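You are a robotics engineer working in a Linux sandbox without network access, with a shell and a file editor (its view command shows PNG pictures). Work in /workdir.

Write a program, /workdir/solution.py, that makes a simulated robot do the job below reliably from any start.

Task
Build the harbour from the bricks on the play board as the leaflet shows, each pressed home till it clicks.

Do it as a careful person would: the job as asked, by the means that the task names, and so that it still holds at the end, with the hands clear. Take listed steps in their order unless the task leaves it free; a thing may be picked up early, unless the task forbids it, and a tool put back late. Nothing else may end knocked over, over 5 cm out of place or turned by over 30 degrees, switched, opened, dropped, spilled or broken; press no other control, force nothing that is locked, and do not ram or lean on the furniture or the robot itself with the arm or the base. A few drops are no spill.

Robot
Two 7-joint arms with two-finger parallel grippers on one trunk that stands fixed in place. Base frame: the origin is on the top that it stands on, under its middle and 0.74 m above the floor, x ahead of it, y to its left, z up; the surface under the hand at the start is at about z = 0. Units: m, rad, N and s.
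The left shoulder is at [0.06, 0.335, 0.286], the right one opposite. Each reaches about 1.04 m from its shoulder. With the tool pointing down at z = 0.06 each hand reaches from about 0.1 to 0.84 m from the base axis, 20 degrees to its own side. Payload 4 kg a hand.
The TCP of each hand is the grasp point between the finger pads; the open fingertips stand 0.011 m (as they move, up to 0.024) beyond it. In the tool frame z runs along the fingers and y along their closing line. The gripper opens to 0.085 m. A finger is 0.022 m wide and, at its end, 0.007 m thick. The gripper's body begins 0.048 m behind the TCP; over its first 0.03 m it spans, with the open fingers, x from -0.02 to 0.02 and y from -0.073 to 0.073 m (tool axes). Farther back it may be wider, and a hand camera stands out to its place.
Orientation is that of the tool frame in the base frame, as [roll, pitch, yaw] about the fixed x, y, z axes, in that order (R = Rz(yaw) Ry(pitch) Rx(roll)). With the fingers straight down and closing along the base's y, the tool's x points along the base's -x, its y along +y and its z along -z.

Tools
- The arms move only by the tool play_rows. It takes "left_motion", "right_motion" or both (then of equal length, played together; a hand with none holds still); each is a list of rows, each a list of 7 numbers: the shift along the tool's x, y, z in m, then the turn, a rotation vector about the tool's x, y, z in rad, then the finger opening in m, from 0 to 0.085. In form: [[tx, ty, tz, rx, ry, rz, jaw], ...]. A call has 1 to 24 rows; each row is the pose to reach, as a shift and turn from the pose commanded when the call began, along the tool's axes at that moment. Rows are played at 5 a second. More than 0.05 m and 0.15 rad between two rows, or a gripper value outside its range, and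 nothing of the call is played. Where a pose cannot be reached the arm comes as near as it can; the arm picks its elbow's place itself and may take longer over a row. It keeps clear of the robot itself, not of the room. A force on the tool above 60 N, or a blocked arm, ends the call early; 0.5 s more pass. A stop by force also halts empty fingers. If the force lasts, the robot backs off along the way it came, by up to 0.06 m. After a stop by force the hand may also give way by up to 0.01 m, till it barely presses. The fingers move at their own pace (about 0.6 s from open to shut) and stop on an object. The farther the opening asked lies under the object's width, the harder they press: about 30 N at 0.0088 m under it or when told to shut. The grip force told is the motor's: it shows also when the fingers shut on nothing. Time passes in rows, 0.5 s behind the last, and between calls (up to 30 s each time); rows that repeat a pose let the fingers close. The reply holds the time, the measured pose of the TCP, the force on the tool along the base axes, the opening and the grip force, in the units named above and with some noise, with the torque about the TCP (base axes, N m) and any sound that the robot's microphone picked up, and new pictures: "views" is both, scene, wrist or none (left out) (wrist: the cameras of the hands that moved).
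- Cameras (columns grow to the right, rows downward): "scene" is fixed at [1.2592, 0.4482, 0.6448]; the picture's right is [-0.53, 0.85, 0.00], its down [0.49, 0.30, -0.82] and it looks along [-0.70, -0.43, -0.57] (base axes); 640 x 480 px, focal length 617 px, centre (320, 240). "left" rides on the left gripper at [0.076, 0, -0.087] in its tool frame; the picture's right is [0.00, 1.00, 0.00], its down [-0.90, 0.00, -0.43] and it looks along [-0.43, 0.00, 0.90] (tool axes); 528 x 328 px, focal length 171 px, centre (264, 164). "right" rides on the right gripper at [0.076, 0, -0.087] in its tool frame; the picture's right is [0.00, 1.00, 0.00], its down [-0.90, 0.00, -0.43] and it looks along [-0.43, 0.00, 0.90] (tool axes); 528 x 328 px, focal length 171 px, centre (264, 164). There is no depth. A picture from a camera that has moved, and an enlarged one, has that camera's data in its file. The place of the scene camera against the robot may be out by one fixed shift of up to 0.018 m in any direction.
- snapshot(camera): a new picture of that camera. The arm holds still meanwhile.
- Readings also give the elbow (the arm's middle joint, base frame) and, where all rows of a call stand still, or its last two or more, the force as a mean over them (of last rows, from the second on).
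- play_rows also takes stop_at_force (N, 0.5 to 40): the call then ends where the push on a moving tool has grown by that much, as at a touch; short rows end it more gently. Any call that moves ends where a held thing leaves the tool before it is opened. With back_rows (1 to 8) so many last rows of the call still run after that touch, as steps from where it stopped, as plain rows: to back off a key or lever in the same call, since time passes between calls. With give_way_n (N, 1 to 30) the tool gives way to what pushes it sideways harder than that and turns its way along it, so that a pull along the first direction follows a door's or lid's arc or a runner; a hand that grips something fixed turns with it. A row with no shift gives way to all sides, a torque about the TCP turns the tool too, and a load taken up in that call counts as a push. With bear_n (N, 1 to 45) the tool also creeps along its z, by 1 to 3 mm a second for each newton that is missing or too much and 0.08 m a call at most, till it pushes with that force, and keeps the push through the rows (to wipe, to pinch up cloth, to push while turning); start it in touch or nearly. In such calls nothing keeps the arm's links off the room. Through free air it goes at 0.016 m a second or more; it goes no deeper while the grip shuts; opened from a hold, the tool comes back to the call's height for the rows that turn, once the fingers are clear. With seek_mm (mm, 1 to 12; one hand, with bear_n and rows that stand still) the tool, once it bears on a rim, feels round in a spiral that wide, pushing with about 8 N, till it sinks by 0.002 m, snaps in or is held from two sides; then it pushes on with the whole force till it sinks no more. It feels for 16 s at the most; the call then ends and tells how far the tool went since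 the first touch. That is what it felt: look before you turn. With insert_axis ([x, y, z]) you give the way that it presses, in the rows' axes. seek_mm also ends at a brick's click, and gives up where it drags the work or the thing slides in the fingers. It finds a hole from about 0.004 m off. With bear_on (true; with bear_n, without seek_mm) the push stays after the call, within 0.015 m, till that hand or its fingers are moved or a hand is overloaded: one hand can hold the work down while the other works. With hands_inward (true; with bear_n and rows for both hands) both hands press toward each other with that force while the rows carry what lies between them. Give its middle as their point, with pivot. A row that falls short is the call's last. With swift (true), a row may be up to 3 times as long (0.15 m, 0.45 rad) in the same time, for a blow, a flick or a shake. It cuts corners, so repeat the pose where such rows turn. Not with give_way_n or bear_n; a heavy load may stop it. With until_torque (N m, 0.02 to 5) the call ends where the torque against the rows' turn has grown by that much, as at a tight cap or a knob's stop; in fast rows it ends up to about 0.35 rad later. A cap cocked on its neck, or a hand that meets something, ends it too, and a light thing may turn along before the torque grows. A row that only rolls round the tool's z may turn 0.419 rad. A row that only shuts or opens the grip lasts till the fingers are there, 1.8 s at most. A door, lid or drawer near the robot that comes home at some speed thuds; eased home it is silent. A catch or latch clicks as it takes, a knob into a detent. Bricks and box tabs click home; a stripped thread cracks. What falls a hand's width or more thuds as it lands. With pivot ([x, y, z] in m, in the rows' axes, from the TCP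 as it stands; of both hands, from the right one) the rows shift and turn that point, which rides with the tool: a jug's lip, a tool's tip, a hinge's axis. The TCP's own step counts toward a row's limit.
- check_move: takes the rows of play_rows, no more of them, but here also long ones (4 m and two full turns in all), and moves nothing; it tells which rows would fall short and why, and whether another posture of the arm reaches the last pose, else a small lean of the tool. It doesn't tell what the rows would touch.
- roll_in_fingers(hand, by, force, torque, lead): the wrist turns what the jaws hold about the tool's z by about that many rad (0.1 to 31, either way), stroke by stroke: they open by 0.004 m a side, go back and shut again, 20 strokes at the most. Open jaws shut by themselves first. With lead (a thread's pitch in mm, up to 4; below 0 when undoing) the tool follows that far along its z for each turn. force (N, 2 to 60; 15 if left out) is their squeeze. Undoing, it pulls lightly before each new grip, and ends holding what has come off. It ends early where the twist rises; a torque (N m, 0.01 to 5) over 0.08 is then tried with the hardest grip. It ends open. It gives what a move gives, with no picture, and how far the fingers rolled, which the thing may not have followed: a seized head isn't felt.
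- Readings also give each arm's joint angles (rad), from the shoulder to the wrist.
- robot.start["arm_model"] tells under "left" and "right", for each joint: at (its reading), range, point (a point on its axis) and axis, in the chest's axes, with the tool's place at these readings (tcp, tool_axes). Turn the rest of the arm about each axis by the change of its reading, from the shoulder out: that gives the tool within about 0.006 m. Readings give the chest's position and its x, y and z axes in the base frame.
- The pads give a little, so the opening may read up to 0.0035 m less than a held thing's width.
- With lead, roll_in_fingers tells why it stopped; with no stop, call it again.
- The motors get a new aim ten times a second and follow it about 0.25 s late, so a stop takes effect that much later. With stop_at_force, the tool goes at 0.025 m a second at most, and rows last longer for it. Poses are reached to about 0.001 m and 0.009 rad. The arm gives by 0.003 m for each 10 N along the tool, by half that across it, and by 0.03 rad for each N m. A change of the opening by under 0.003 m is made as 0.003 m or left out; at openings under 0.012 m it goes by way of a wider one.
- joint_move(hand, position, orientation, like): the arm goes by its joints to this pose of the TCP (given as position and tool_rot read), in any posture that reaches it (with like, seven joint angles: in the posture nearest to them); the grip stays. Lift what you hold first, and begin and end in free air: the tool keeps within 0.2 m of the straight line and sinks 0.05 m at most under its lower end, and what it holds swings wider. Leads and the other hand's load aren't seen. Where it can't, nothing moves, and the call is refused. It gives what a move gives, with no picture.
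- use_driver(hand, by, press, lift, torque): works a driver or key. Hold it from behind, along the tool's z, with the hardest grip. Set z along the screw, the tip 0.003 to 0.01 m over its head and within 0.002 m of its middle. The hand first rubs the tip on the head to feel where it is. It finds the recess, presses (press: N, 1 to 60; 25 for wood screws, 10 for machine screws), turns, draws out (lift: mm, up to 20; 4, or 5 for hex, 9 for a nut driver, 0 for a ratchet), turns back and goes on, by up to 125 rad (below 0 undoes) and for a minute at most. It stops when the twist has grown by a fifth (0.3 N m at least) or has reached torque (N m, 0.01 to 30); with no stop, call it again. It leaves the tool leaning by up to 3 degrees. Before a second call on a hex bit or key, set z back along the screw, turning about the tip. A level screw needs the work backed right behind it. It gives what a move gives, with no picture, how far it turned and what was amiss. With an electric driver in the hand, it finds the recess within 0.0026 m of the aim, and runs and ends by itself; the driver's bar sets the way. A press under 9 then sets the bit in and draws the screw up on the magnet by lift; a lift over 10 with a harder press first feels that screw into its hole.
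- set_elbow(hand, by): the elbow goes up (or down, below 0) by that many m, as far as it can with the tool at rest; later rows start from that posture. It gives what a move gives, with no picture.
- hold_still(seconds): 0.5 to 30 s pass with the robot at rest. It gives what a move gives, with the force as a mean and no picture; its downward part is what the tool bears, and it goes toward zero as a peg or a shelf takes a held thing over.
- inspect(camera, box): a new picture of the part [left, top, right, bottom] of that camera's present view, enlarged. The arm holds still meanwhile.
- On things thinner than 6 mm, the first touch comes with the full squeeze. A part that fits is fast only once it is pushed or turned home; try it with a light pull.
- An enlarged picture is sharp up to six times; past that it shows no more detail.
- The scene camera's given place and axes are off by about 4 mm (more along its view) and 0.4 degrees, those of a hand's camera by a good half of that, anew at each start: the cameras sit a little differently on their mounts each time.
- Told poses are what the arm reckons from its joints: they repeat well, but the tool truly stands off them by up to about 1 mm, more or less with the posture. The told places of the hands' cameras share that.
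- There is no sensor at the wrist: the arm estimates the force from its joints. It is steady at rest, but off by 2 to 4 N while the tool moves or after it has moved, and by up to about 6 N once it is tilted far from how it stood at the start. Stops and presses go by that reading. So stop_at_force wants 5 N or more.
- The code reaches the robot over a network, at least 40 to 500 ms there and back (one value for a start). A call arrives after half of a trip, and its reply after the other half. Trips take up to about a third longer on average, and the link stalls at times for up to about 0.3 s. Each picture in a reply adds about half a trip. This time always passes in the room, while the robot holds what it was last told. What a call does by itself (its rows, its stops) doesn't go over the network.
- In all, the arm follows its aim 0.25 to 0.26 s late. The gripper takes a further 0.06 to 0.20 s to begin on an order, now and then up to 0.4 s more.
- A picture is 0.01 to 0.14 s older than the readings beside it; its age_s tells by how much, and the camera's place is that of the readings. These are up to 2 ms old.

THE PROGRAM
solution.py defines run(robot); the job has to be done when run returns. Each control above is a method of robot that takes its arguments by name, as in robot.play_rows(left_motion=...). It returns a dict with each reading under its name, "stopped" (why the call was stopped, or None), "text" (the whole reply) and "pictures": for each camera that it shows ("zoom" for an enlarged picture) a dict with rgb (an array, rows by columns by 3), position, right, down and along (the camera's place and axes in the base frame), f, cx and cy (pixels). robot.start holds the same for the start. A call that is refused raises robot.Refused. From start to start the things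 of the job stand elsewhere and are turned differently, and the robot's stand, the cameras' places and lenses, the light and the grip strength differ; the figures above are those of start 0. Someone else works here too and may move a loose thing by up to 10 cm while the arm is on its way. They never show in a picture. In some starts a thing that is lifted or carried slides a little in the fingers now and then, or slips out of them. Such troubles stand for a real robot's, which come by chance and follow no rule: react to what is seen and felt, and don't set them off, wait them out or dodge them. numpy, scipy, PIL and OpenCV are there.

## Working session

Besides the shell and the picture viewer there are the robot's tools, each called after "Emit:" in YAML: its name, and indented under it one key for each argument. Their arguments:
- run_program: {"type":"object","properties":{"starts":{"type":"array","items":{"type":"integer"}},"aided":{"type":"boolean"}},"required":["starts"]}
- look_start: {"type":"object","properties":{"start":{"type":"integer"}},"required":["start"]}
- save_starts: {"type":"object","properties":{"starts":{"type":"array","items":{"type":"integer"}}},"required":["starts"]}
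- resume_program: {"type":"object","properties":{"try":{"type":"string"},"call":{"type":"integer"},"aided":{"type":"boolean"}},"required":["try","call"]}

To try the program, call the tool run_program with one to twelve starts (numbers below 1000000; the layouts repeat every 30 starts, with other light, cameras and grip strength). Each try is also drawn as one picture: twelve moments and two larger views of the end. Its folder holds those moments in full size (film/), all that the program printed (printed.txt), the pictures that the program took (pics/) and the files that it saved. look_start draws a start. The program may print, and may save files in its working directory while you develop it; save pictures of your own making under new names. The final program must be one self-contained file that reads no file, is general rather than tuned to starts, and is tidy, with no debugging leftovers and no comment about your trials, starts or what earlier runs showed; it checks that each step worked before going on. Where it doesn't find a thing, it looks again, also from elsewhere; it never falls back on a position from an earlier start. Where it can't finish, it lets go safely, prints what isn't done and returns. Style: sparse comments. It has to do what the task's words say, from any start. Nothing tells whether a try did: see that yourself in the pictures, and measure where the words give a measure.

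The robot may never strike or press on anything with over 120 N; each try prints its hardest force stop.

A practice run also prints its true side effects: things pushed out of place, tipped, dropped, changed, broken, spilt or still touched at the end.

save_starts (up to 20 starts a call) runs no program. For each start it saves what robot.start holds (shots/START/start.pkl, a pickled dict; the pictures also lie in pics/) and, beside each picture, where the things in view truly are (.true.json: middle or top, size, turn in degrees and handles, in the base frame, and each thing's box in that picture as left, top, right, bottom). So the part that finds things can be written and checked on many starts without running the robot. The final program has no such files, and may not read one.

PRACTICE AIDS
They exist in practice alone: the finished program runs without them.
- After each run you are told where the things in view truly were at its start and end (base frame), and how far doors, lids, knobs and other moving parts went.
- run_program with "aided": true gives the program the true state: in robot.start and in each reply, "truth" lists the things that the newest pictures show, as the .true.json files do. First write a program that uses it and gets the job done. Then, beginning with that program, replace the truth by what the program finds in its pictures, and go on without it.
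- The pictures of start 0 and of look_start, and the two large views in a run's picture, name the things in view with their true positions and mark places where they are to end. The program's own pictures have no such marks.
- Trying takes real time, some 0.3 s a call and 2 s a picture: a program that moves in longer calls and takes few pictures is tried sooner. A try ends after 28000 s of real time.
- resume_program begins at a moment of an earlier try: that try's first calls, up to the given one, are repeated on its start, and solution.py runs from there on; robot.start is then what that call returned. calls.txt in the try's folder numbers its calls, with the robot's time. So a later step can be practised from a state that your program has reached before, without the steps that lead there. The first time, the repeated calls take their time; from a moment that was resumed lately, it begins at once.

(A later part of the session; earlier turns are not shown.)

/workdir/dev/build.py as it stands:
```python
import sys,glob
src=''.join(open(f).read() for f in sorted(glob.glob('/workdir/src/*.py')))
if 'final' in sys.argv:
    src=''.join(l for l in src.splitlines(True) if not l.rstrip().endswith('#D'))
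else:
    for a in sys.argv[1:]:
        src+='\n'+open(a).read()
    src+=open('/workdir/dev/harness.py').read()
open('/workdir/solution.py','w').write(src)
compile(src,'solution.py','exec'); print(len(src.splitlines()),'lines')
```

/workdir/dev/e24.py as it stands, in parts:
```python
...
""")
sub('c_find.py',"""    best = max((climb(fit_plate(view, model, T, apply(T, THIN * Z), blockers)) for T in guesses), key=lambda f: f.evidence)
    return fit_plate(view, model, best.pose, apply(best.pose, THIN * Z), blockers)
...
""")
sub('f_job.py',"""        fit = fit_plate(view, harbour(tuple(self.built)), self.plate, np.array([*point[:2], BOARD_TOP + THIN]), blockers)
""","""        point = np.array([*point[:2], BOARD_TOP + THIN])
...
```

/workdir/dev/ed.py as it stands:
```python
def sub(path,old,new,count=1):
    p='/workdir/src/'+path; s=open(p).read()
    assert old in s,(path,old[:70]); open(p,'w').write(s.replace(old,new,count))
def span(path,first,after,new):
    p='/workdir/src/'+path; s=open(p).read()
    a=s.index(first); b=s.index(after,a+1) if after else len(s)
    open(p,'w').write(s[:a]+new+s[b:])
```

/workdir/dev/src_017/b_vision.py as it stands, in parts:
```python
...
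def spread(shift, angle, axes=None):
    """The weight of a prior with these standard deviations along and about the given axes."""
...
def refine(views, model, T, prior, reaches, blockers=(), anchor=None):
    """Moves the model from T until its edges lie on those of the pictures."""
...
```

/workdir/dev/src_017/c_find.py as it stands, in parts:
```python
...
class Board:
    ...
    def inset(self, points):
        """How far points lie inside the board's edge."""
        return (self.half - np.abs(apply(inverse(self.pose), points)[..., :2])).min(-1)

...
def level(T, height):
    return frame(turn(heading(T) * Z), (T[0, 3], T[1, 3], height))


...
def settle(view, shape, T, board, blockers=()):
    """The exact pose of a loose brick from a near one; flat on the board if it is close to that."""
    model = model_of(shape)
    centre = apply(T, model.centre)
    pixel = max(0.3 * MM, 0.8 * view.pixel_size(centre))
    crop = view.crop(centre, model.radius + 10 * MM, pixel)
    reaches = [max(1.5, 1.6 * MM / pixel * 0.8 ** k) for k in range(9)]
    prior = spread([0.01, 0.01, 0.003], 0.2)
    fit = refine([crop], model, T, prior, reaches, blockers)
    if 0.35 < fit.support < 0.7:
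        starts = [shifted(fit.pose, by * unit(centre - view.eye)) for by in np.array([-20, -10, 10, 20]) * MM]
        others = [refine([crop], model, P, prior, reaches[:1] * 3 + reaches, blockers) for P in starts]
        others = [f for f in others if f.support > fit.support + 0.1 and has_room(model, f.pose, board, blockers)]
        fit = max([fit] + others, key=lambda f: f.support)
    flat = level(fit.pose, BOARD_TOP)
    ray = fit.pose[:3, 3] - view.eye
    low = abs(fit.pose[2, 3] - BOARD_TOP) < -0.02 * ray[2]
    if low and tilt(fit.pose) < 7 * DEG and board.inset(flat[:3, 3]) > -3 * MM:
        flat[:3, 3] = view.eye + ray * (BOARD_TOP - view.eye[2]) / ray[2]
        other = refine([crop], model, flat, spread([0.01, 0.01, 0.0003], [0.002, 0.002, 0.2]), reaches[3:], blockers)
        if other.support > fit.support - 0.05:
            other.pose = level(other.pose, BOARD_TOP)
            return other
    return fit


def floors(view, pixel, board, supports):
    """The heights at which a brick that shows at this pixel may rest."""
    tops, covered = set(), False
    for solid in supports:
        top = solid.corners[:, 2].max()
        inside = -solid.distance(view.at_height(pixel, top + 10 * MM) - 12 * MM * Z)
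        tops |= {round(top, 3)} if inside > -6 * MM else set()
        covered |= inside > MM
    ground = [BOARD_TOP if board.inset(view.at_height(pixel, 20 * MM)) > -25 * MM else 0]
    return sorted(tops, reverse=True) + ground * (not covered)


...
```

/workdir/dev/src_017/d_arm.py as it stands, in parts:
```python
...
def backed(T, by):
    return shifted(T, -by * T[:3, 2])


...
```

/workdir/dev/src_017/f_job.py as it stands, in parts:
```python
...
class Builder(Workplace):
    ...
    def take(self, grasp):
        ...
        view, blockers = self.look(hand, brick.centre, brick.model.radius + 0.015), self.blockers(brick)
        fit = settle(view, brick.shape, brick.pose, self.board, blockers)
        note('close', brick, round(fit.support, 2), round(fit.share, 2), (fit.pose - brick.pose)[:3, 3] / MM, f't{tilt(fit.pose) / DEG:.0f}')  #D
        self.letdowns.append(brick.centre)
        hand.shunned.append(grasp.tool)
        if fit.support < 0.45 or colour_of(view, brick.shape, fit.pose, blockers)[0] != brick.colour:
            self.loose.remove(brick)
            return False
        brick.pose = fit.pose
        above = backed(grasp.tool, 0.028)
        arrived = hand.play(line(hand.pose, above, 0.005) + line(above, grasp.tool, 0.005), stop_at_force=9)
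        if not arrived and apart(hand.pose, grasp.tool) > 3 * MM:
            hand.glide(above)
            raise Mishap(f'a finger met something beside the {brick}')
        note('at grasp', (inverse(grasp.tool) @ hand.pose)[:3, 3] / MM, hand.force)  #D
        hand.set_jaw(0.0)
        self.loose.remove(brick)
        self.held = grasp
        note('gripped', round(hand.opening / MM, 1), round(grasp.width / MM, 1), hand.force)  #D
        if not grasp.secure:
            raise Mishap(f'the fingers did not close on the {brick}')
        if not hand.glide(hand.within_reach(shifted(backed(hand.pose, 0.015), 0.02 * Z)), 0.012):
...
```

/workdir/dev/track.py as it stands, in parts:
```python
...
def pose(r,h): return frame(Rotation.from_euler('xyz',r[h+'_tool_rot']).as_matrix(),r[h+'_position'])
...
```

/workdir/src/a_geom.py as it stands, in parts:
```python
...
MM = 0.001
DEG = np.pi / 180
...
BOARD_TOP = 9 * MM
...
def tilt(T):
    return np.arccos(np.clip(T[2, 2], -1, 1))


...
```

```bash
cd /workdir/dev; export OMP_NUM_THREADS=1; cat > e25.py <<'EOF'
from ed import *
span('c_find.py', "    flat = level(fit.pose, BOARD_TOP)\n", "def floors(", '''    flat, ray, off = level(fit.pose, BOARD_TOP), fit.pose[:3, 3] - view.eye, abs(fit.pose[2, 3] - BOARD_TOP)
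    plainly = off < 4.5 * MM and tilt(fit.pose) < 3 * DEG
    if (plainly or off < -0.02 * ray[2] and tilt(fit.pose) < 7 * DEG) and board.inset(flat[:3, 3]) > -3 * MM:
        flat[:3, 3] = view.eye + ray * (BOARD_TOP - view.eye[2]) / ray[2]
        other = refine([crop], model, flat, spread([0.01, 0.01, 0.0003], [0.002, 0.002, 0.2]), reaches[3:], blockers)
        if other.support > fit.support - 0.05:
            fit, fit.pose = other, level(other.pose, BOARD_TOP)
        elif plainly:
            fit.pose = flat
    return fit


''')
sub('c_find.py', "            fit, fit.pose = other, level(other.pose, BOARD_TOP)\n", "            other.pose = level(other.pose, BOARD_TOP)\n            return other\n")
sub('c_find.py', "        elif plainly:\n            fit.pose = flat\n", "        if plainly:\n            fit.pose = flat\n")
sub('f_job.py', """        brick.pose = fit.pose
        above = backed(grasp.tool, 0.028)
""", """        brick.pose = fit.pose
        if brick.shape == 'plate':
            # The pads ride up over so thin a brick unless they reach right down beside it.
            grasp.hold = backed(grasp.hold, -1.5 * MM)
        above = backed(grasp.tool, 0.028)
""")
EOF
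python3 e25.py; cd ..; grep -n "def settle" -A28 src/c_find.py; cat src/b_vision.py
```

```text
237:def settle(view, shape, T, board, blockers=()):
238-    """The exact pose of a loose brick from a near one; flat on the board if it is close to that."""
239-    model = model_of(shape)
240-    centre = apply(T, model.centre)
241-    pixel = max(0.3 * MM, 0.8 * view.pixel_size(centre))
242-    crop = view.crop(centre, model.radius + 10 * MM, pixel)
243-    reaches = [max(1.5, 1.6 * MM / pixel * 0.8 ** k) for k in range(9)]
244-    prior = spread([0.01, 0.01, 0.003], 0.2)
245-    fit = refine([crop], model, T, prior, reaches, blockers)
246-    if 0.35 < fit.support < 0.7:
247-        starts = [shifted(fit.pose, by * unit(centre - view.eye)) for by in np.array([-20, -10, 10, 20]) * MM]
248-        others = [refine([crop], model, P, prior, reaches[:1] * 3 + reaches, blockers) for P in starts]
249-        others = [f for f in others if f.support > fit.support + 0.1 and has_room(model, f.pose, board, blockers)]
250-        fit = max([fit] + others, key=lambda f: f.support)
251-    flat, ray, off = level(fit.pose, BOARD_TOP), fit.pose[:3, 3] - view.eye, abs(fit.pose[2, 3] - BOARD_TOP)
252-    plainly = off < 4.5 * MM and tilt(fit.pose) < 3 * DEG
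253-    if (plainly or off < -0.02 * ray[2] and tilt(fit.pose) < 7 * DEG) and board.inset(flat[:3, 3]) > -3 * MM:
254-        flat[:3, 3] = view.eye + ray * (BOARD_TOP - view.eye[2]) / ray[2]
255-        other = refine([crop], model, flat, spread([0.01, 0.01, 0.0003], [0.002, 0.002, 0.2]), reaches[3:], blockers)
256-        if other.support > fit.support - 0.05:
257-            other.pose = level(other.pose, BOARD_TOP)
258-            return other
259-        if plainly:
260-            fit.pose = flat
261-    return fit
262-
263-
264-def floors(view, pixel, board, supports):
265-    """The heights at which a brick that shows at this pixel may rest."""


# ---------------------------------------------------------------- pictures

WOOD = np.array([0.90, 0.80, 0.60])


class View:
    """A picture with its camera; usable marks the pixels that show the room."""

    def __init__(self, rgb, pose, f, centre, usable=None):
        self.rgb, self.pose, self.f, self.centre = rgb, pose, f, np.asarray(centre, float)
        self.eye = pose[:3, 3]
        self.size = np.array(rgb.shape[1::-1])
        self.usable = np.ones(rgb.shape[:2], np.uint8) if usable is None else usable
        self.cache = {}

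    @staticmethod
    def of(picture):
        u, _, vt = np.linalg.svd(np.stack([picture[k] for k in ('right', 'down', 'along')], 1))
        return View(picture['rgb'].astype(np.float32) / 255, frame(u @ vt, picture['position']),
                    picture['f'], (picture['cx'] - 0.5, picture['cy'] - 0.5))

    def project(self, points):
        q = (np.asarray(points) - self.eye) @ self.pose[:3, :3]
        return self.centre + self.f * q[..., :2] / np.maximum(q[..., 2:], 1e-3)

    def at_height(self, pixels, z):
        q = (np.asarray(pixels, float) - self.centre) / self.f
        ray = q @ self.pose[:3, :2].T + self.pose[:3, 2]
        return self.eye + ray * (z - self.eye[2]) / np.minimum(ray[..., 2:], -1e-3)

    def shows(self, points):
        uv = np.rint(self.project(points)).astype(int)
        inside = ((uv >= 0) & (uv < self.size)).all(-1)
        uv = uv.clip(0, self.size - 1)
        return inside & (self.usable[uv[..., 1], uv[..., 0]] > 0)

    def sample(self, image, pixels):
        uv = np.atleast_2d(pixels).astype(np.float32)
        out = cv2.remap(image, uv if uv.ndim == 3 else uv[None], None, cv2.INTER_LINEAR,
                        borderMode=cv2.BORDER_REPLICATE)
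        return out if uv.ndim == 3 else out[0]

    def mask_of(self, points, grow=0):
        mask = np.zeros(self.rgb.shape[:2], np.uint8)
        hull = cv2.convexHull(np.rint(self.project(points).clip(-9000, 9000)).astype(np.int32))
        cv2.fillConvexPoly(mask, hull, 1)
        if grow:
            cv2.polylines(mask, [hull], True, 1, 2 * int(np.clip(grow, 0, 40)) + 1)
        return mask

    def hide(self, solids, grow=2):
        for solid in solids:
            self.usable = self.usable & (1 - self.mask_of(solid.corners, grow))

    def pixel_size(self, point):
        return ((point - self.eye) @ self.pose[:3, 2]) / self.f

    def crop(self, point, radius, pixel):
        """What a camera in the same place would see when aimed at the point, at the given pixel size."""
        along = unit(point - self.eye)
        right = unit(np.cross(self.pose[:3, 1], along))
        R = np.stack([right, np.cross(along, right), along], 1)
        f, half = np.linalg.norm(point - self.eye) / pixel, int(radius / pixel)
        source = np.array([[self.f, 0, self.centre[0]], [0, self.f, self.centre[1]], [0, 0, 1]])
        H = source @ self.pose[:3, :3].T @ R @ np.linalg.inv([[f, 0, half], [0, f, half], [0, 0, 1]])
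        shrink = pixel / self.pixel_size(point)
        rgb = cv2.GaussianBlur(self.rgb, (0, 0), 0.4 * shrink) if shrink > 1.3 else self.rgb
        size = (2 * half + 1, 2 * half + 1)
        rgb = cv2.warpPerspective(rgb, H, size, flags=cv2.INTER_CUBIC | cv2.WARP_INVERSE_MAP,
                                  borderMode=cv2.BORDER_REPLICATE)
        usable = cv2.warpPerspective(self.usable, H, size, flags=cv2.INTER_NEAREST | cv2.WARP_INVERSE_MAP)
        return View(rgb.clip(0, 2), frame(R, self.eye), f, (half, half), usable)

    def balance(self, where, gain):
        """Gives the wood within the mask its usual colour, starting from the last gain; returns the new gain."""
        rgb = self.rgb[(where & self.usable) > 0][::3]
        if len(rgb) > 200:
            hue, saturation, value = cv2.cvtColor(rgb[None], cv2.COLOR_RGB2HSV)[0].T
            wood = (hue > 25) & (hue < 70) & (saturation > 0.12) & (saturation < 0.55) & (value > 0.4)
            if wood.sum() > 200:
                rgb = rgb[wood & (value >= np.percentile(value[wood], 30))]
                found = WOOD / np.median(rgb, 0)
                burnt = np.mean(rgb.max(1) > 0.985) > 0.4
                gain = gain * found[2] / gain[2] if burnt else found
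        self.rgb = self.rgb * gain.astype(np.float32)
        return gain

    def smooth(self, blur):
        if blur not in self.cache:
            self.cache[blur] = cv2.GaussianBlur(self.rgb, (0, 0), blur)
        return self.cache[blur]

    def colour(self, *names):
        if 'colours' not in self.cache:
            rgb = self.smooth(0.8)
            log = np.log(rgb + 0.04)
            a, b, value = log[..., 0] - log[..., 1], log[..., 2] - log[..., 1], rgb.max(-1)
            angle = np.arctan2(-b, a) / DEG
            neutral = np.hypot(a - 0.01, b + 0.02) < 0.125
            self.cache['colours'] = {
                'blue': (b > 0.15) & (a < 0) & (b - a > 0.25),
                'red': (a > 0.25) & (np.abs(angle) < 24),
                'orange': (a > 0.33) & (angle >= 24) & (angle < 60) & (value > 0.4),
                'yellow': (a > 0.1) & (b < -0.55) & (angle >= 60) & (value > 0.4),
                'green': (a < -0.33) & (b < -0.15),
                'black': (value < 0.36) & (np.abs(a) < 0.3) & (b > -0.5) & (b < 0.15) | neutral & (value < 0.46),
                'grey': neutral & (value > 0.33) & (value < 0.85),
                'white': neutral & (value > 0.6),
                'pink': (a > 0.1) & (np.abs(angle) < 24) & (value > 0.6),
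                'wood': (a > 0) & (a < 0.25) & (b < -0.15) & (b > -0.5) & (value > 0.45),
                'mat': (a < -0.07) & (a > -0.35) & (b < -0.08) & (b > -0.4) & (value > 0.25)}
        return np.any([self.cache['colours'][name] for name in names], 0).astype(np.uint8) & self.usable


# ---------------------------------------------------------------- fitting a model to a picture

class Edges:
    """The edge samples of a model that a view can see."""

    def __init__(self, view, model, T, blockers=()):
        samples, contour = model.seen_from(apply(inverse(T), view.eye))
        points = apply(T, samples[:, :3])
        keep = view.shows(points)
        for solid in blockers:
            keep[keep] = ~solid.hides(points[keep], view.eye, 0.7 * MM)
        self.view, self.share = view, samples[keep, 13].sum() / (samples[:, 13].sum() + 1e-9)
        self.samples, self.contour = samples[keep], contour[keep]
        self.hole = self.samples[:, 12] == HOLE
        self.place(T)

    def place(self, T):
        s = self.samples
        self.points = apply(T, s[:, :3])
        self.pixels = self.view.project(self.points)
        step = self.view.project(apply(T, s[:, :3] + 0.1 * MM * s[:, 3:6])) - self.pixels
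        self.normal = unit(step)[:, ::-1] * (1, -1)
        outward = np.where(self.hole[:, None], s[:, 9:12], s[:, 6:9] + s[:, 9:12])
        out = self.view.project(apply(T, s[:, :3] + 0.1 * MM * outward)) - self.pixels
        self.normal *= np.where((out * self.normal).sum(1) < 0, -1, 1)[:, None]
        seen = np.linalg.norm(step, axis=1) * self.view.pixel_size(self.points) / (0.1 * MM)
        self.length = s[:, 13] * seen.clip(0, 1)

    def measure(self, reach):
        """For each sample the offset to the likeliest edge across it, in pixels, and how clear that edge is."""
        view, count = self.view, int(np.ceil(reach)) + 2
        steps = np.arange(-count, count + 1.0)
        line = self.pixels[:, None] + steps[:, None] * self.normal[:, None]
        side = self.normal[:, None, ::-1] * (1, -1)
        rgb = view.smooth(0.8 if reach < 5 else 1.3)
        strips = np.stack([view.sample(rgb, line + k * side) for k in (-1, 0, 1)])
        left, middle, right = strips / (strips[1].mean(1, keepdims=True) + 0.25)
        profile = (left + middle + right) / 3
        slope = (profile[:, 2:] - profile[:, :-2]) / 2
        either = np.linalg.norm(slope, axis=-1)
        # A stud's hole is darker than its rim, except on a black brick.
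        black = strips[1].max(-1).mean(1, keepdims=True) < 0.47
        strength = np.where(self.hole[:, None], np.maximum(slope.sum(-1) / np.sqrt(3), 0.75 * black * either), either)
        across = np.linalg.norm(left - right, axis=-1)[:, 2:-2] / 2
        before, here, after = strength[:, :-2], strength[:, 1:-1], strength[:, 2:]
        offset = steps[2:-2] + (0.5 * (before - after) / np.minimum(before - 2 * here + after, -1e-6)).clip(-0.5, 0.5)
        clear = ((here ** 2 - across ** 2) / (here ** 2 + 0.018 ** 2)).clip(0) * (here >= before) * (here >= after)
        best = (clear * here ** 0.3 * np.exp(-0.5 * (offset / reach) ** 2)).argmax(1)
        rows = np.arange(len(best))
        return offset[rows, best], clear[rows, best]

    def hits(self):
        """How well the picture bears each sample out, from 0 to 1."""
        offset, clear = self.measure(2)
        slack = max(0.9, 0.4 * MM / self.view.pixel_size(self.points.mean(0)))
        return clear * np.exp(-0.5 * (offset / slack) ** 2)


@dataclass
class Fit:
    pose: np.ndarray
    support: float = 0.0
    length: float = 0.0
    holes: float = 0.0
    share: float = 0.0

    @property
    def evidence(self):
        return (self.support - 0.35) * self.length


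def spread(shift, angle, axes=None):
    """The weight of a prior with these standard deviations along and about the given axes."""
    R = np.eye(3) if axes is None else axes[:3, :3]
    weight = np.zeros((6, 6))
    weight[:3, :3] = R @ np.diag(np.broadcast_to(angle, 3) ** -2.0) @ R.T
    weight[3:, 3:] = R @ np.diag(np.broadcast_to(shift, 3) ** -2.0) @ R.T
    return weight


def refine(views, model, T, prior, reaches, blockers=(), anchor=None):
    """Moves the model from T until its edges lie on those of the pictures."""
    anchor = T if anchor is None else anchor
    for k, reach in enumerate(reaches):
        if k % 3 == 0:
            seen = [e for e in (Edges(v, model, T, blockers) for v in views) if len(e.samples) > 8]
            if not seen:
                return Fit(T)
        centre = apply(T, model.centre)
        rows, offsets, weights = [], [], []
        for edges in seen:
            edges.place(T)
            view = edges.view
            offset, clear = edges.measure(reach)
            q = (edges.points - view.eye) @ view.pose[:3, :3]
            gradient = np.c_[edges.normal, -(edges.normal * q[:, :2]).sum(1) / q[:, 2]] * view.f / q[:, 2:]
            gradient = gradient @ view.pose[:3, :3].T
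            rows.append(np.c_[np.cross(edges.points - centre, gradient), gradient])
            offsets.append(offset)
            weights.append(clear * edges.length / (2.5 * MM))
        J, offset, weight = np.vstack(rows), np.concatenate(offsets), np.concatenate(weights)
        away = np.r_[rotvec(T[:3, :3] @ anchor[:3, :3].T), centre - apply(anchor, model.centre)]
        step, scale = np.zeros(6), 0.35 * reach + 0.2
        for widen in (2, 1, 1):
            w = weight / (1 + ((offset - J @ step) / (widen * scale)) ** 2) ** 2 / scale ** 2 / 4
            step = np.linalg.solve(J.T @ (J * w[:, None]) + prior, J.T @ (w * offset) - prior @ away)
        R = turn(step[:3])
        T = frame(R, centre + step[3:] - R @ centre) @ T
    return judge(views, model, T, blockers)


def judge(views, model, T, blockers=()):
    seen = [e for e in (Edges(v, model, T, blockers) for v in views) if len(e.samples) > 8]
    if not seen:
        return Fit(T)
    hit, length, hole = map(np.concatenate, zip(*((e.hits(), e.length, e.hole) for e in seen)))
    holes = float(hit[hole].mean()) if hole.any() else 0.0
    return Fit(T, float(hit @ length / length.sum()), float(length.sum()), holes, max(e.share for e in seen))


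class Matcher:
    """Slides models over a view and tells where their edges agree best with it."""

    def __init__(self, view, mask, reach):
        tones = np.log(view.smooth(0.8) + 0.25)
        gx, gy = (cv2.Sobel(tones, -1, *d, scale=1 / 8) for d in ((1, 0), (0, 1)))
        xx, yy, xy = (gx * gx).sum(-1), (gy * gy).sum(-1), (gx * gy).sum(-1)
        lx, ly = gx.mean(-1), gy.mean(-1)
        soft = cv2.GaussianBlur(mask.astype(np.float32), (0, 0), 2)
        maps = [(xx - yy) / (xx + yy + 0.03 ** 2), 2 * xy / (xx + yy + 0.03 ** 2),
                lx / np.sqrt(lx ** 2 + ly ** 2 + 0.02 ** 2), ly / np.sqrt(lx ** 2 + ly ** 2 + 0.02 ** 2),
                cv2.Sobel(soft, -1, 1, 0, scale=-0.5), cv2.Sobel(soft, -1, 0, 1, scale=-0.5)]
        maps = np.stack([np.pad(cv2.GaussianBlur(m, (0, 0), 0.7) * view.usable, reach) for m in maps])
        self.view, self.reach = view, reach
        self.windows = sliding_window_view(maps, (2 * reach + 1, 2 * reach + 1), axis=(1, 2))

    def best(self, model, T, blockers=(), point=None):
        edges = Edges(self.view, model, T, blockers)
        if len(edges.samples) < 8:
            return -np.inf, T
        u, v = np.rint(edges.pixels).astype(int).T
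        nx, ny = edges.normal.T
        total = np.zeros(self.windows.shape[-2:], np.float32)
        parts = ((~edges.hole, 0, nx * nx - ny * ny, 2 * nx * ny), (edges.hole, 2, nx, ny), (edges.contour, 4, nx, ny))
        for pick, layer, first, second in parts:
            for k, factor in enumerate((first, second)):
                total += np.tensordot((factor * edges.length)[pick].astype(np.float32),
                                      self.windows[layer + k, v[pick], u[pick]], 1)
        dv, du = np.array(np.unravel_index(total.argmax(), total.shape)) - self.reach
        point = apply(T, model.centre) if point is None else point
        move = self.view.pose[:3, :2] @ (du, dv) * self.view.pixel_size(point)
        return total.max() - 0.25 * edges.length.sum(), shifted(T, move)
```

```bash
cd /workdir; export OMP_NUM_THREADS=1; python3 dev/build.py; rm -rf dev/src_018; cp -r src dev/src_018; df -h /workdir | tail -1
```

```text
2381 lines
/dev/vda        252G  6.2G   75G   8% /
```

Emit:
run_program:
  starts: [55,10,33,34,35,36]
  aided: true

```text
start 55: the program ran to its end; ended at 447 s after 219 calls; force stops 0; side effects: none; picture: runs/018_start55/film.png
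truly, at the start (base frame, m): blue base plate middle [0.622, 0.003, 0.014], turned -113.0 degrees; grey two-by-four brick middle [0.706, 0.403, 0.012], turned 174.0 degrees; grey two-by-four brick middle [0.543, -0.272, 0.021], turned 89.0 degrees; grey two-by-four brick middle [0.592, 0.305, 0.021], turned -147.0 degrees; red two-by-four brick middle [0.497, 0.399, 0.017], turned 9.0 degrees; yellow two-by-four brick middle [0.442, -0.151, 0.021], turned -64.0 degrees; white round brick middle [0.589, 0.209, 0.021], turned 103.0 degrees; red two-by-four brick middle [0.484, -0.331, 0.021], turned 92.0 degrees; red round brick middle [0.6, -0.371, 0.021], turned -37.0 degrees; green two-by-two sloped brick middle [0.422, -0.387, 0.021], turned -73.0 degrees; green two-by-two sloped brick middle [0.611, -0.301, 0.021], turned 24.0 degrees; black two-by-two sloped brick middle [0.707, -0.169, 0.021], turned 178.0 degrees; black two-by-two sloped brick middle [0.609, 0.395, 0.018], turned -28.0 degrees; white round brick middle [0.66, -0.235, 0.021], turned -107.0 degrees; yellow two-by-two brick middle [0.484, 0.218, 0.021], turned -155.0 degrees; red two-by-two building plate middle [0.511, -0.172, 0.014], turned -46.0 degrees
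truly, at the end (base frame, m): blue base plate middle [0.62, 0.005, 0.014], turned -113.0 degrees; grey two-by-four brick middle [0.576, 0.024, 0.027], turned 67.0 degrees; grey two-by-four brick middle [0.543, -0.272, 0.021], turned 89.0 degrees; grey two-by-four brick middle [0.551, -0.035, 0.027], turned 67.0 degrees; red two-by-four brick middle [0.497, 0.399, 0.017], turned 9.0 degrees; yellow two-by-four brick middle [0.442, -0.151, 0.021], turned -64.0 degrees; white round brick middle [0.589, 0.209, 0.021], turned 103.0 degrees; red two-by-four brick middle [0.484, -0.331, 0.021], turned 92.0 degrees; red round brick middle [0.6, -0.371, 0.021], turned -37.0 degrees; green two-by-two sloped brick middle [0.422, -0.387, 0.021], turned -73.0 degrees; green two-by-two sloped brick middle [0.611, -0.301, 0.021], turned 24.0 degrees; black two-by-two sloped brick middle [0.707, -0.169, 0.021], turned 178.0 degrees; black two-by-two sloped brick middle [0.609, 0.395, 0.018], turned -28.0 degrees; white round brick middle [0.66, -0.235, 0.021], turned -107.0 degrees; yellow two-by-two brick middle [0.484, 0.218, 0.021], turned -155.0 degrees; red two-by-two building plate middle [0.511, -0.172, 0.014], turned -46.0 degrees
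[219 447] !! Not set: grey 2x4, red 2x4, yellow 2x4, white round, red 2x4, red round, gree [219 447] real 766 cpu 156

start 10: the program ran to its end; ended at 673 s after 548 calls; force stops 0; side effects: none; picture: runs/018_start10/film.png
truly, at the start (base frame, m): blue base plate middle [0.564, 0.001, 0.014], turned 91.0 degrees; grey two-by-four brick middle [0.609, 0.307, 0.021], turned -91.0 degrees; grey two-by-four brick middle [0.514, -0.249, 0.021], turned -176.0 degrees; grey two-by-four brick middle [0.673, 0.309, 0.021], turned 90.0 degrees; red two-by-four brick middle [0.528, 0.398, 0.018], turned 64.0 degrees; yellow two-by-four brick middle [0.432, -0.127, 0.021], turned 61.0 degrees; white round brick middle [0.463, 0.213, 0.021], turned 106.0 degrees; red two-by-four brick middle [0.436, -0.216, 0.021], turned 89.0 degrees; red round brick middle [0.695, -0.284, 0.021], turned -52.0 degrees; green two-by-two sloped brick middle [0.715, -0.196, 0.021], turned 179.0 degrees; green two-by-two sloped brick middle [0.547, -0.347, 0.021], turned 90.0 degrees; black two-by-two sloped brick middle [0.655, -0.149, 0.021], turned -179.0 degrees; black two-by-two sloped brick middle [0.685, 0.373, 0.021], turned -107.0 degrees; white round brick middle [0.56, -0.192, 0.021], turned -17.0 degrees; yellow two-by-two brick middle [0.586, 0.38, 0.021], turned -180.0 degrees; red two-by-two building plate middle [0.727, -0.147, 0.012], turned 104.0 degrees
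truly, at the end (base frame, m): blue base plate middle [0.561, 0.003, 0.014], turned 92.0 degrees; grey two-by-four brick middle [0.513, 0.002, 0.027], turned -88.0 degrees; grey two-by-four brick middle [0.515, -0.062, 0.027], turned -88.0 degrees; grey two-by-four brick middle [0.51, 0.066, 0.027], turned 92.0 degrees; red two-by-four brick middle [0.515, -0.062, 0.066], turned 92.0 degrees; yellow two-by-four brick middle [0.513, 0.002, 0.046], turned 92.0 degrees; white round brick middle [0.51, 0.082, 0.046], turned 92.0 degrees; red two-by-four brick middle [0.515, -0.062, 0.046], turned 92.0 degrees; red round brick middle [0.51, 0.082, 0.066], turned 2.0 degrees; green two-by-two sloped brick middle [0.512, 0.018, 0.066], turned 92.0 degrees; green two-by-two sloped brick middle [0.513, -0.014, 0.066], turned -88.0 degrees; black two-by-two sloped brick middle [0.515, -0.078, 0.085], turned -88.0 degrees; black two-by-two sloped brick middle [0.514, -0.046, 0.085], turned 92.0 degrees; white round brick middle [0.51, 0.082, 0.085], turned 2.0 degrees; yellow two-by-two brick middle [0.51, 0.082, 0.104], turned -88.0 degrees; red two-by-two building plate middle [0.51, 0.082, 0.117], turned 92.0 degrees
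[548 673] !! The harbour is built. [548 673] real 1465 cpu 39

start 33: the program ran to its end; ended at 816 s after 556 calls; force stops 0; side effects: none; picture: runs/018_start33/film.png
truly, at the start (base frame, m): blue base plate middle [0.633, -0.042, 0.014], turned -11.0 degrees; grey two-by-four brick middle [0.478, 0.123, 0.021], turned -175.0 degrees; grey two-by-four brick middle [0.623, -0.275, 0.021], turned -15.0 degrees; grey two-by-four brick middle [0.706, 0.266, 0.021], turned -71.0 degrees; red two-by-four brick middle [0.629, 0.341, 0.02], turned 83.0 degrees; yellow two-by-four brick middle [0.455, -0.361, 0.021], turned 119.0 degrees; white round brick middle [0.501, 0.337, 0.017], turned 141.0 degrees; red two-by-four brick middle [0.434, -0.2, 0.021], turned -11.0 degrees; red round brick middle [0.535, -0.444, 0.016], turned -180.0 degrees; green two-by-two sloped brick middle [0.689, -0.448, 0.017], turned 154.0 degrees; green two-by-two sloped brick middle [0.658, -0.202, 0.021], turned 17.0 degrees; black two-by-two sloped brick middle [0.533, -0.379, 0.021], turned 167.0 degrees; black two-by-two sloped brick middle [0.568, 0.262, 0.021], turned 63.0 degrees; white round brick middle [0.605, -0.399, 0.021], turned -153.0 degrees; yellow two-by-two brick middle [0.57, 0.105, 0.021], turned -51.0 degrees; red two-by-two building plate middle [0.53, -0.232, 0.014], turned 156.0 degrees
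truly, at the end (base frame, m): blue base plate middle [0.625, -0.043, 0.014], turned -11.0 degrees; grey two-by-four brick middle [0.616, -0.09, 0.027], turned 169.0 degrees; grey two-by-four brick middle [0.679, -0.102, 0.027], turned -11.0 degrees; grey two-by-four brick middle [0.554, -0.078, 0.027], turned -11.0 degrees; red two-by-four brick middle [0.679, -0.102, 0.066], turned 169.0 degrees; yellow two-by-four brick middle [0.616, -0.09, 0.046], turned 169.0 degrees; white round brick middle [0.538, -0.075, 0.085], turned -100.0 degrees; red two-by-four brick middle [0.679, -0.102, 0.046], turned -11.0 degrees; red round brick middle [0.538, -0.075, 0.066], turned -101.0 degrees; green two-by-two sloped brick middle [0.601, -0.087, 0.066], turned 169.0 degrees; green two-by-two sloped brick middle [0.632, -0.093, 0.066], turned -11.0 degrees; black two-by-two sloped brick middle [0.695, -0.105, 0.085], turned -11.0 degrees; black two-by-two sloped brick middle [0.664, -0.099, 0.085], turned 169.0 degrees; white round brick middle [0.538, -0.075, 0.046], turned -101.0 degrees; yellow two-by-two brick middle [0.538, -0.075, 0.104], turned -11.0 degrees; red two-by-two building plate middle [0.538, -0.075, 0.117], turned 169.0 degrees
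[556 816] !! The harbour is built. [556 816] real 1714 cpu 105

start 34: the program ran to its end; ended at 632 s after 502 calls; force stops 0; side effects: none; picture: runs/018_start34/film.png
truly, at the start (base frame, m): blue base plate middle [0.476, -0.023, 0.014], turned 110.0 degrees; grey two-by-four brick middle [0.585, 0.343, 0.021], turned -5.0 degrees; grey two-by-four brick middle [0.557, -0.198, 0.021], turned 74.0 degrees; grey two-by-four brick middle [0.511, 0.394, 0.019], turned -93.0 degrees; red two-by-four brick middle [0.446, 0.337, 0.021], turned -64.0 degrees; yellow two-by-four brick middle [0.39, -0.245, 0.021], turned 55.0 degrees; white round brick middle [0.616, 0.249, 0.021], turned 12.0 degrees; red two-by-four brick middle [0.377, -0.342, 0.021], turned -98.0 degrees; red round brick middle [0.463, -0.236, 0.021], turned -14.0 degrees; green two-by-two sloped brick middle [0.619, -0.147, 0.021], turned 163.0 degrees; green two-by-two sloped brick middle [0.611, -0.396, 0.017], turned 8.0 degrees; black two-by-two sloped brick middle [0.5, -0.293, 0.021], turned -90.0 degrees; black two-by-two sloped brick middle [0.56, 0.161, 0.021], turned 89.0 degrees; white round brick middle [0.481, -0.368, 0.021], turned 7.0 degrees; yellow two-by-two brick middle [0.506, 0.264, 0.021], turned -107.0 degrees; red two-by-two building plate middle [0.677, -0.289, 0.012], turned 0.0 degrees
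truly, at the end (base frame, m): blue base plate middle [0.473, -0.019, 0.014], turned 110.0 degrees; grey two-by-four brick middle [0.449, -0.096, 0.027], turned -70.0 degrees; grey two-by-four brick middle [0.428, -0.036, 0.027], turned 110.0 degrees; grey two-by-four brick middle [0.406, 0.024, 0.027], turned -70.0 degrees; red two-by-four brick middle [0.449, -0.096, 0.046], turned -70.0 degrees; yellow two-by-four brick middle [0.428, -0.036, 0.046], turned 110.0 degrees; white round brick middle [0.401, 0.04, 0.085], turned 20.0 degrees; red two-by-four brick middle [0.449, -0.096, 0.066], turned -70.0 degrees; red round brick middle [0.401, 0.04, 0.066], turned 20.0 degrees; green two-by-two sloped brick middle [0.433, -0.051, 0.066], turned -70.0 degrees; green two-by-two sloped brick middle [0.422, -0.021, 0.066], turned 110.0 degrees; black two-by-two sloped brick middle [0.455, -0.111, 0.085], turned -70.0 degrees; black two-by-two sloped brick middle [0.444, -0.081, 0.085], turned 110.0 degrees; white round brick middle [0.401, 0.04, 0.046], turned 20.0 degrees; yellow two-by-two brick middle [0.401, 0.04, 0.104], turned -160.0 degrees; red two-by-two building plate middle [0.401, 0.04, 0.117], turned 20.0 degrees
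[502 632] !! The harbour is built. [502 632] real 1406 cpu 56

start 35: the program ran to its end; ended at 798 s after 537 calls; force stops 0; side effects: none; picture: runs/018_start35/film.png
truly, at the start (base frame, m): blue base plate middle [0.468, 0.385, 0.014], turned -40.0 degrees; grey two-by-four brick middle [0.213, 0.577, 0.021], turned -46.0 degrees; grey two-by-four brick middle [0.545, 0.115, 0.021], turned -119.0 degrees; grey two-by-four brick middle [0.292, 0.634, 0.021], turned 155.0 degrees; red two-by-four brick middle [0.189, 0.695, 0.017], turned 139.0 degrees; yellow two-by-four brick middle [0.439, 0.142, 0.021], turned -176.0 degrees; white round brick middle [0.244, 0.47, 0.021], turned 30.0 degrees; red two-by-four brick middle [0.528, 0.015, 0.021], turned 29.0 degrees; red round brick middle [0.706, 0.226, 0.021], turned -126.0 degrees; green two-by-two sloped brick middle [0.673, 0.297, 0.017], turned -26.0 degrees; green two-by-two sloped brick middle [0.589, 0.216, 0.021], turned -24.0 degrees; black two-by-two sloped brick middle [0.674, 0.118, 0.021], turned -119.0 degrees; black two-by-two sloped brick middle [0.318, 0.474, 0.021], turned 134.0 degrees; white round brick middle [0.64, 0.243, 0.021], turned 47.0 degrees; yellow two-by-two brick middle [0.126, 0.471, 0.021], turned -95.0 degrees; red two-by-two building plate middle [0.716, 0.146, 0.014], turned 44.0 degrees
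truly, at the end (base frame, m): blue base plate middle [0.464, 0.382, 0.014], turned -41.0 degrees; grey two-by-four brick middle [0.384, 0.388, 0.027], turned 139.0 degrees; grey two-by-four brick middle [0.48, 0.304, 0.027], turned 139.0 degrees; grey two-by-four brick middle [0.432, 0.346, 0.027], turned 139.0 degrees; red two-by-four brick middle [0.481, 0.304, 0.066], turned -41.0 degrees; yellow two-by-four brick middle [0.432, 0.346, 0.046], turned 139.0 degrees; white round brick middle [0.372, 0.399, 0.085], turned 49.0 degrees; red two-by-four brick middle [0.48, 0.304, 0.046], turned -41.0 degrees; red round brick middle [0.372, 0.399, 0.066], turned -131.0 degrees; green two-by-two sloped brick middle [0.421, 0.357, 0.066], turned 139.0 degrees; green two-by-two sloped brick middle [0.445, 0.336, 0.066], turned -41.0 degrees; black two-by-two sloped brick middle [0.493, 0.293, 0.085], turned -41.0 degrees; black two-by-two sloped brick middle [0.469, 0.315, 0.085], turned 139.0 degrees; white round brick middle [0.372, 0.399, 0.046], turned 139.0 degrees; yellow two-by-two brick middle [0.373, 0.399, 0.104], turned 139.0 degrees; red two-by-two building plate middle [0.373, 0.399, 0.117], turned 139.0 degrees
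[537 798] !! The harbour is built. [537 798] real 1630 cpu 39

start 36: the program ran to its end; ended at 742 s after 595 calls; force stops 0; side effects: none; picture: runs/018_start36/film.png
truly, at the start (base frame, m): blue base plate middle [0.431, 0.431, 0.014], turned 45.0 degrees; grey two-by-four brick middle [0.335, 0.634, 0.021], turned -103.0 degrees; grey two-by-four brick middle [0.576, 0.191, 0.021], turned 134.0 degrees; grey two-by-four brick middle [0.24, 0.754, 0.021], turned 28.0 degrees; red two-by-four brick middle [0.124, 0.697, 0.017], turned -176.0 degrees; yellow two-by-four brick middle [0.523, 0.149, 0.021], turned -126.0 degrees; white round brick middle [0.301, 0.712, 0.021], turned 165.0 degrees; red two-by-four brick middle [0.578, 0.089, 0.021], turned 180.0 degrees; red round brick middle [0.6, 0.367, 0.021], turned -18.0 degrees; green two-by-two sloped brick middle [0.683, 0.28, 0.021], turned -2.0 degrees; green two-by-two sloped brick middle [0.632, 0.141, 0.021], turned 135.0 degrees; black two-by-two sloped brick middle [0.511, 0.223, 0.021], turned -14.0 degrees; black two-by-two sloped brick middle [0.29, 0.556, 0.021], turned -156.0 degrees; white round brick middle [0.605, 0.248, 0.021], turned -58.0 degrees; yellow two-by-two brick middle [0.203, 0.646, 0.021], turned 174.0 degrees; red two-by-two building plate middle [0.766, 0.202, 0.011], turned -149.0 degrees
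truly, at the end (base frame, m): blue base plate middle [0.423, 0.428, 0.014], turned 46.0 degrees; grey two-by-four brick middle [0.458, 0.394, 0.027], turned -134.0 degrees; grey two-by-four brick middle [0.413, 0.348, 0.027], turned -134.0 degrees; grey two-by-four brick middle [0.502, 0.44, 0.027], turned 46.0 degrees; red two-by-four brick middle [0.502, 0.44, 0.066], turned -134.0 degrees; yellow two-by-four brick middle [0.458, 0.394, 0.046], turned -134.0 degrees; white round brick middle [0.402, 0.337, 0.046], turned 136.0 degrees; red two-by-four brick middle [0.502, 0.44, 0.046], turned -134.0 degrees; red round brick middle [0.402, 0.337, 0.066], turned -44.0 degrees; green two-by-two sloped brick middle [0.469, 0.406, 0.066], turned 46.0 degrees; green two-by-two sloped brick middle [0.447, 0.383, 0.066], turned -134.0 degrees; black two-by-two sloped brick middle [0.513, 0.452, 0.085], turned 46.0 degrees; black two-by-two sloped brick middle [0.491, 0.429, 0.085], turned -134.0 degrees; white round brick middle [0.402, 0.337, 0.085], turned -44.0 degrees; yellow two-by-two brick middle [0.402, 0.337, 0.104], turned 136.0 degrees; red two-by-two building plate middle [0.402, 0.337, 0.117], turned -134.0 degrees
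[595 742] !! The harbour is built. [595 742] real 1626 cpu 60
```

```bash
cd /workdir; cut -c1-190 runs/018_start55/log.txt | head -170
```

```text
[1 0] calibrated left 0.94 [ 2.9 -0.3 -3.2] [ 1.3  1.  -1.4]
[2 0] calibrated right 0.94 [-0.2 -0.5 -1.2] [ 1.9  0.2 -1.5]
[16 34] found ['red plate [ 0.514 -0.173  0.012] t0 s0.81']
[17 34]    seen 3 0.02 grey 2x4 t30 s0.49 h0.63 f0.86 p0.01 [ 0.545 -0.28   0.028]
[17 34]    seen 3 0.02 white 2x2 t9 s0.70 h0.89 f1.00 p0.22 [ 0.543 -0.259  0.009]
[17 34]    seen 3 0.02 white 2x2 t6 s0.66 h0.92 f1.00 p0.23 [ 0.542 -0.29   0.007]
[17 34]    seen 3 0.02 white 2x2 t6 s0.77 h0.92 f1.00 p0.23 [ 0.542 -0.289  0.007]
[17 34] found ['white 2x2 [ 0.544 -0.258  0.018] t9 s0.70', 'white 2x2 [ 0.544 -0.289  0.016] t6 s0.77']
[18 34] found ['white round [ 0.664 -0.236  0.019] t4 s0.84', 'black round [ 0.639 -0.17   0.019] t0 s0.72']
[19 34] found ['red round [ 0.603 -0.372  0.019] t0 s0.85', 'green slope [ 0.614 -0.302  0.019] t0 s0.87']
[20 34] found ['yellow 2x4 [ 0.445 -0.152  0.019] t0 s0.90']
[21 34] found ['red 2x4 [ 0.487 -0.332  0.019] t0 s0.88']
[22 34] doubt black round [ 0.639 -0.17   0.019] 0.62 black 0.97
[22 34]    seen 3 0.02 black round t0 s0.60 h0.35 f0.97 p0.00 [ 0.639 -0.17   0.009]
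[22 34] found ['black slope [ 0.71  -0.169  0.019] t0 s0.77', 'black round [ 0.639 -0.17   0.019] t0 s0.62']
[23 34] found ['green slope [ 0.425 -0.388  0.019] t0 s0.87']
[24 34] found ['green round [ 0.68  -0.397  0.014] t22 s0.80']
[29 61] found ['white slope [0.555 0.158 0.019] t0 s0.85', 'white round [0.589 0.21  0.019] t0 s0.87']
[30 61] found ['yellow 2x2 [0.484 0.219 0.019] t0 s0.87', 'white 2x2 [0.479 0.288 0.019] t0 s0.88']
[31 61] found ['grey 2x4 [0.592 0.306 0.019] t0 s0.88', 'black slope [0.609 0.396 0.013] t18 s0.77']
[32 61] found ['orange 2x6 [0.705 0.206 0.019] t0 s0.87']
[33 61] found ['red 2x4 [0.497 0.4   0.014] t16 s0.82']
[34 61] found ['grey 2x4 [0.706 0.404 0.009] t0 s0.83']
[37 71] review 0.8 [ 1.2  3.5 -0.4] [-0.16  -0.89   0.352]
[37 71] covered 0
[38 71] site [0. 0. 0.] 34.4
[38 71] plan left grey 2x4 [0.592 0.306 0.019] cost 1.3 lean 0 hold 0 [ 0.   0.  31.3]
[42 80] close grey 2x4 0.85 1.0 [ 0.722 -0.087  0.   ] t0
[43 82] at grasp [-0.039  0.199 -0.036] [-0.5 -0.4  2.1]
[44 84] gripped 31.6 31.5 [-0.4 -0.6  1.6]
[46 85] held 0.9 [-1.   0.  -1.8] [ 0.132  0.435 -0.084]
[49 90] held 0.88 [0.156 0.056 0.203] [ 0.087 -0.08   0.004]
[49 90] plate 0.92 1.03 [-0.7 -0.4 -1.4]
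[51 93] held 0.89 [ 0.188 -0.034  0.293] [-0.076 -0.038  0.024]
[51 93] plate 0.92 0.84 [0.034 0.308 0.754]
[52 94] poised [-1.  -0.  -0.6] [-0.266 -0.046  0.004]
[53 95] poised [ 0.697  0.157 -0.087] [-0.266 -0.046  0.004]
[54 96] poised [-0.103 -0.043  0.413] [ 0.604 -0.217  0.005]
[55 98] press [ 0.3 -0.2  3.3] [-0.8  0.7 10.2] [-0.252  0.273] 0
[56 99] press [ 0.3 -0.5  3. ] [-1.7  1.2 17. ] [0.059 0.699] 0
[57 100] press [ 0.397 -0.743  0.313] [-1.1  0.5 21.4] [0.046 0.755] 0
[58 102] press [ 0.397 -0.743  0.213] [-3.3  2.2 29.5] [0.02  0.866] 0
[59 103] press [ 0.497 -0.843 -0.187] [-2.9  2.2 36. ] [-0.1  1.3] 1
[63 108] plate 0.9 1.15 [0.498 0.964 0.12 ]
[63 108] seated 0.91 [ 0.087 -0.093 -0.162] [-0.187 -0.173  0.025]
[63 108] === built 1 grey 2x4 1
[63 108] plan left grey 2x4 [0.706 0.404 0.009] cost 4.1 lean 0 hold 0 [ 0.   0.  36.2]
[67 113] close grey 2x4 0.91 1.0 [-0.071 -0.188 -0.109] t0
[68 116] at grasp [ 0.935  0.302 -0.524] [0.  0.2 1.8]
[69 118] gripped 31.6 31.5 [-0.1  0.5  1.7]
[71 119] held 0.87 [-0.449 -0.028 -0.405] [-0.064  0.23  -0.195]
[74 123] held 0.89 [0.098 0.071 0.097] [ 0.107 -0.244 -0.008]
[74 123] plate 0.88 1.31 [ 0.037  0.194 -0.206]
[76 127] held 0.89 [-0.303  0.023 -0.319] [0.041 0.259 0.007]
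[76 127] plate 0.89 1.19 [-0.346  0.187 -0.117]
[77 128] poised [-0.398 -0.533  0.235] [-0.047 -0.669 -0.086]
[78 129] poised [0.902 0.267 0.135] [-0.046  0.362 -0.083]
[79 130] poised [-0.498 -0.633 -0.265] [ 0.125 -0.154 -0.084]
[80 132] press [0.6 0.8 3.2] [-1.2  0.9 10.9] [0.079 0.578] 0
[81 133] press [0.7 0.8 2.9] [-1.9  2.  18. ] [0.065 0.691] 0
[82 134] press [0.7 0.5 2.4] [-1.7  1.8 24.3] [0.284 0.778] 0
[83 135] press [ 0.402  0.367 -0.165] [-1.9  2.  28.8] [0.148 0.933] 1
[87 140] plate 0.88 1.54 [0.685 0.849 0.182]
[87 140] seated 0.91 [ 0.024 -0.122  0.024] [ 0.004 -0.045  0.02 ]
[87 140] === built 2 grey 2x4 2
[106 173] review 0.79 [-0.37  -0.386  0.526] [0.372 0.386 0.48 ]
[106 173] covered 0
[127 207] review 0.79 [0.501 0.162 0.017] [-0.499 -0.162  0.465]
[127 207] covered 0
[132 215]    seen 3 0.011 red plate t34 s0.56 h0.00 f0.79 p0.16 [0.283 0.006 0.013]
[133 215]    seen 3 0.011 red plate t33 s0.54 h0.00 f0.74 p0.16 [0.283 0.007 0.013]
[138 231]    seen 3 0.011 red plate t35 s0.53 h0.00 f0.78 p0.11 [0.283 0.003 0.012]
[139 231]    seen 3 0.011 red plate t35 s0.52 h0.00 f0.55 p0.11 [0.283 0.003 0.012]
[164 277] review 0.8 [ 0.174  0.928 -0.357] [-0.174 -0.928  0.82 ]
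[164 277] covered 0
[169 285]    seen 3 0.011 green slope t36 s0.57 h0.00 f0.58 p0.00 [0.253 0.025 0.009]
[171 285]    seen 3 0.011 red round t84 s0.54 h0.00 f0.92 p0.00 [ 0.193 -0.165  0.012]
[172 285] doubt red 2x4 [ 0.487 -0.332  0.019] 0.2 red 0.88
[172 285] doubt green slope [ 0.424 -0.387  0.019] 0.26 green 0.94
[172 285] found ['red 2x4 [ 0.483 -0.333  0.013] t0 s0.91']
[173 285] found ['green slope [ 0.423 -0.384  0.019] t0 s0.86']
[174 285]    seen 3 0.011 red round t84 s0.55 h0.00 f0.91 p0.00 [ 0.193 -0.165  0.012]
[180 312]    seen 3 0.011 red 2x4 t36 s0.47 h0.00 f0.99 p0.24 [ 0.208 -0.264  0.025]
[181 312]    seen 3 0.011 red round t86 s0.63 h0.00 f0.97 p0.00 [ 0.198 -0.157  0.012]
[183 312]    seen 3 0.011 red round t86 s0.64 h0.00 f0.92 p0.00 [ 0.198 -0.157  0.012]
[189 344]    seen 3 0.011 red 2x4 t87 s0.47 h0.00 f0.54 p0.00 [0.241 0.147 0.027]
[189 344]    seen 3 0.011 white slope t6 s0.47 h0.05 f0.70 p0.39 [0.292 0.104 0.015]
[196 373]    seen 3 0.011 red plate t34 s0.54 h0.00 f0.73 p0.11 [0.283 0.005 0.011]
[197 373]    seen 3 0.011 red round t93 s0.54 h0.00 f0.92 p0.00 [ 0.196 -0.133  0.014]
[205 400] doubt black round [ 0.636 -0.168  0.019] 0.63 black 0.94
[205 400]    seen 3 0.02 black round t0 s0.63 h0.63 f0.95 p0.00 [ 0.636 -0.168  0.009]
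[205 400] found ['black round [ 0.636 -0.168  0.019] t0 s0.63']
[210 415]    seen 3 0.011 red plate t35 s0.48 h0.00 f0.96 p0.32 [ 0.196 -0.196  0.005]
[211 415]    seen 3 0.011 red plate t34 s0.49 h0.00 f0.70 p0.00 [0.255 0.038 0.011]
[216 441] review 0.79 [-0.33  -0.292  0.663] [0.33  0.292 0.156]
[216 441] covered 0
[217 441] !! Stopped: no grey 2x4 is in sight.
[219 447] !! Not set: grey 2x4, red 2x4, yellow 2x4, white round, red 2x4, red round, green slope, green slope, black slope, black slope, white round, yellow 2x2, red plate, orange 2x6, gree
[219 447] real 766 cpu 156
```

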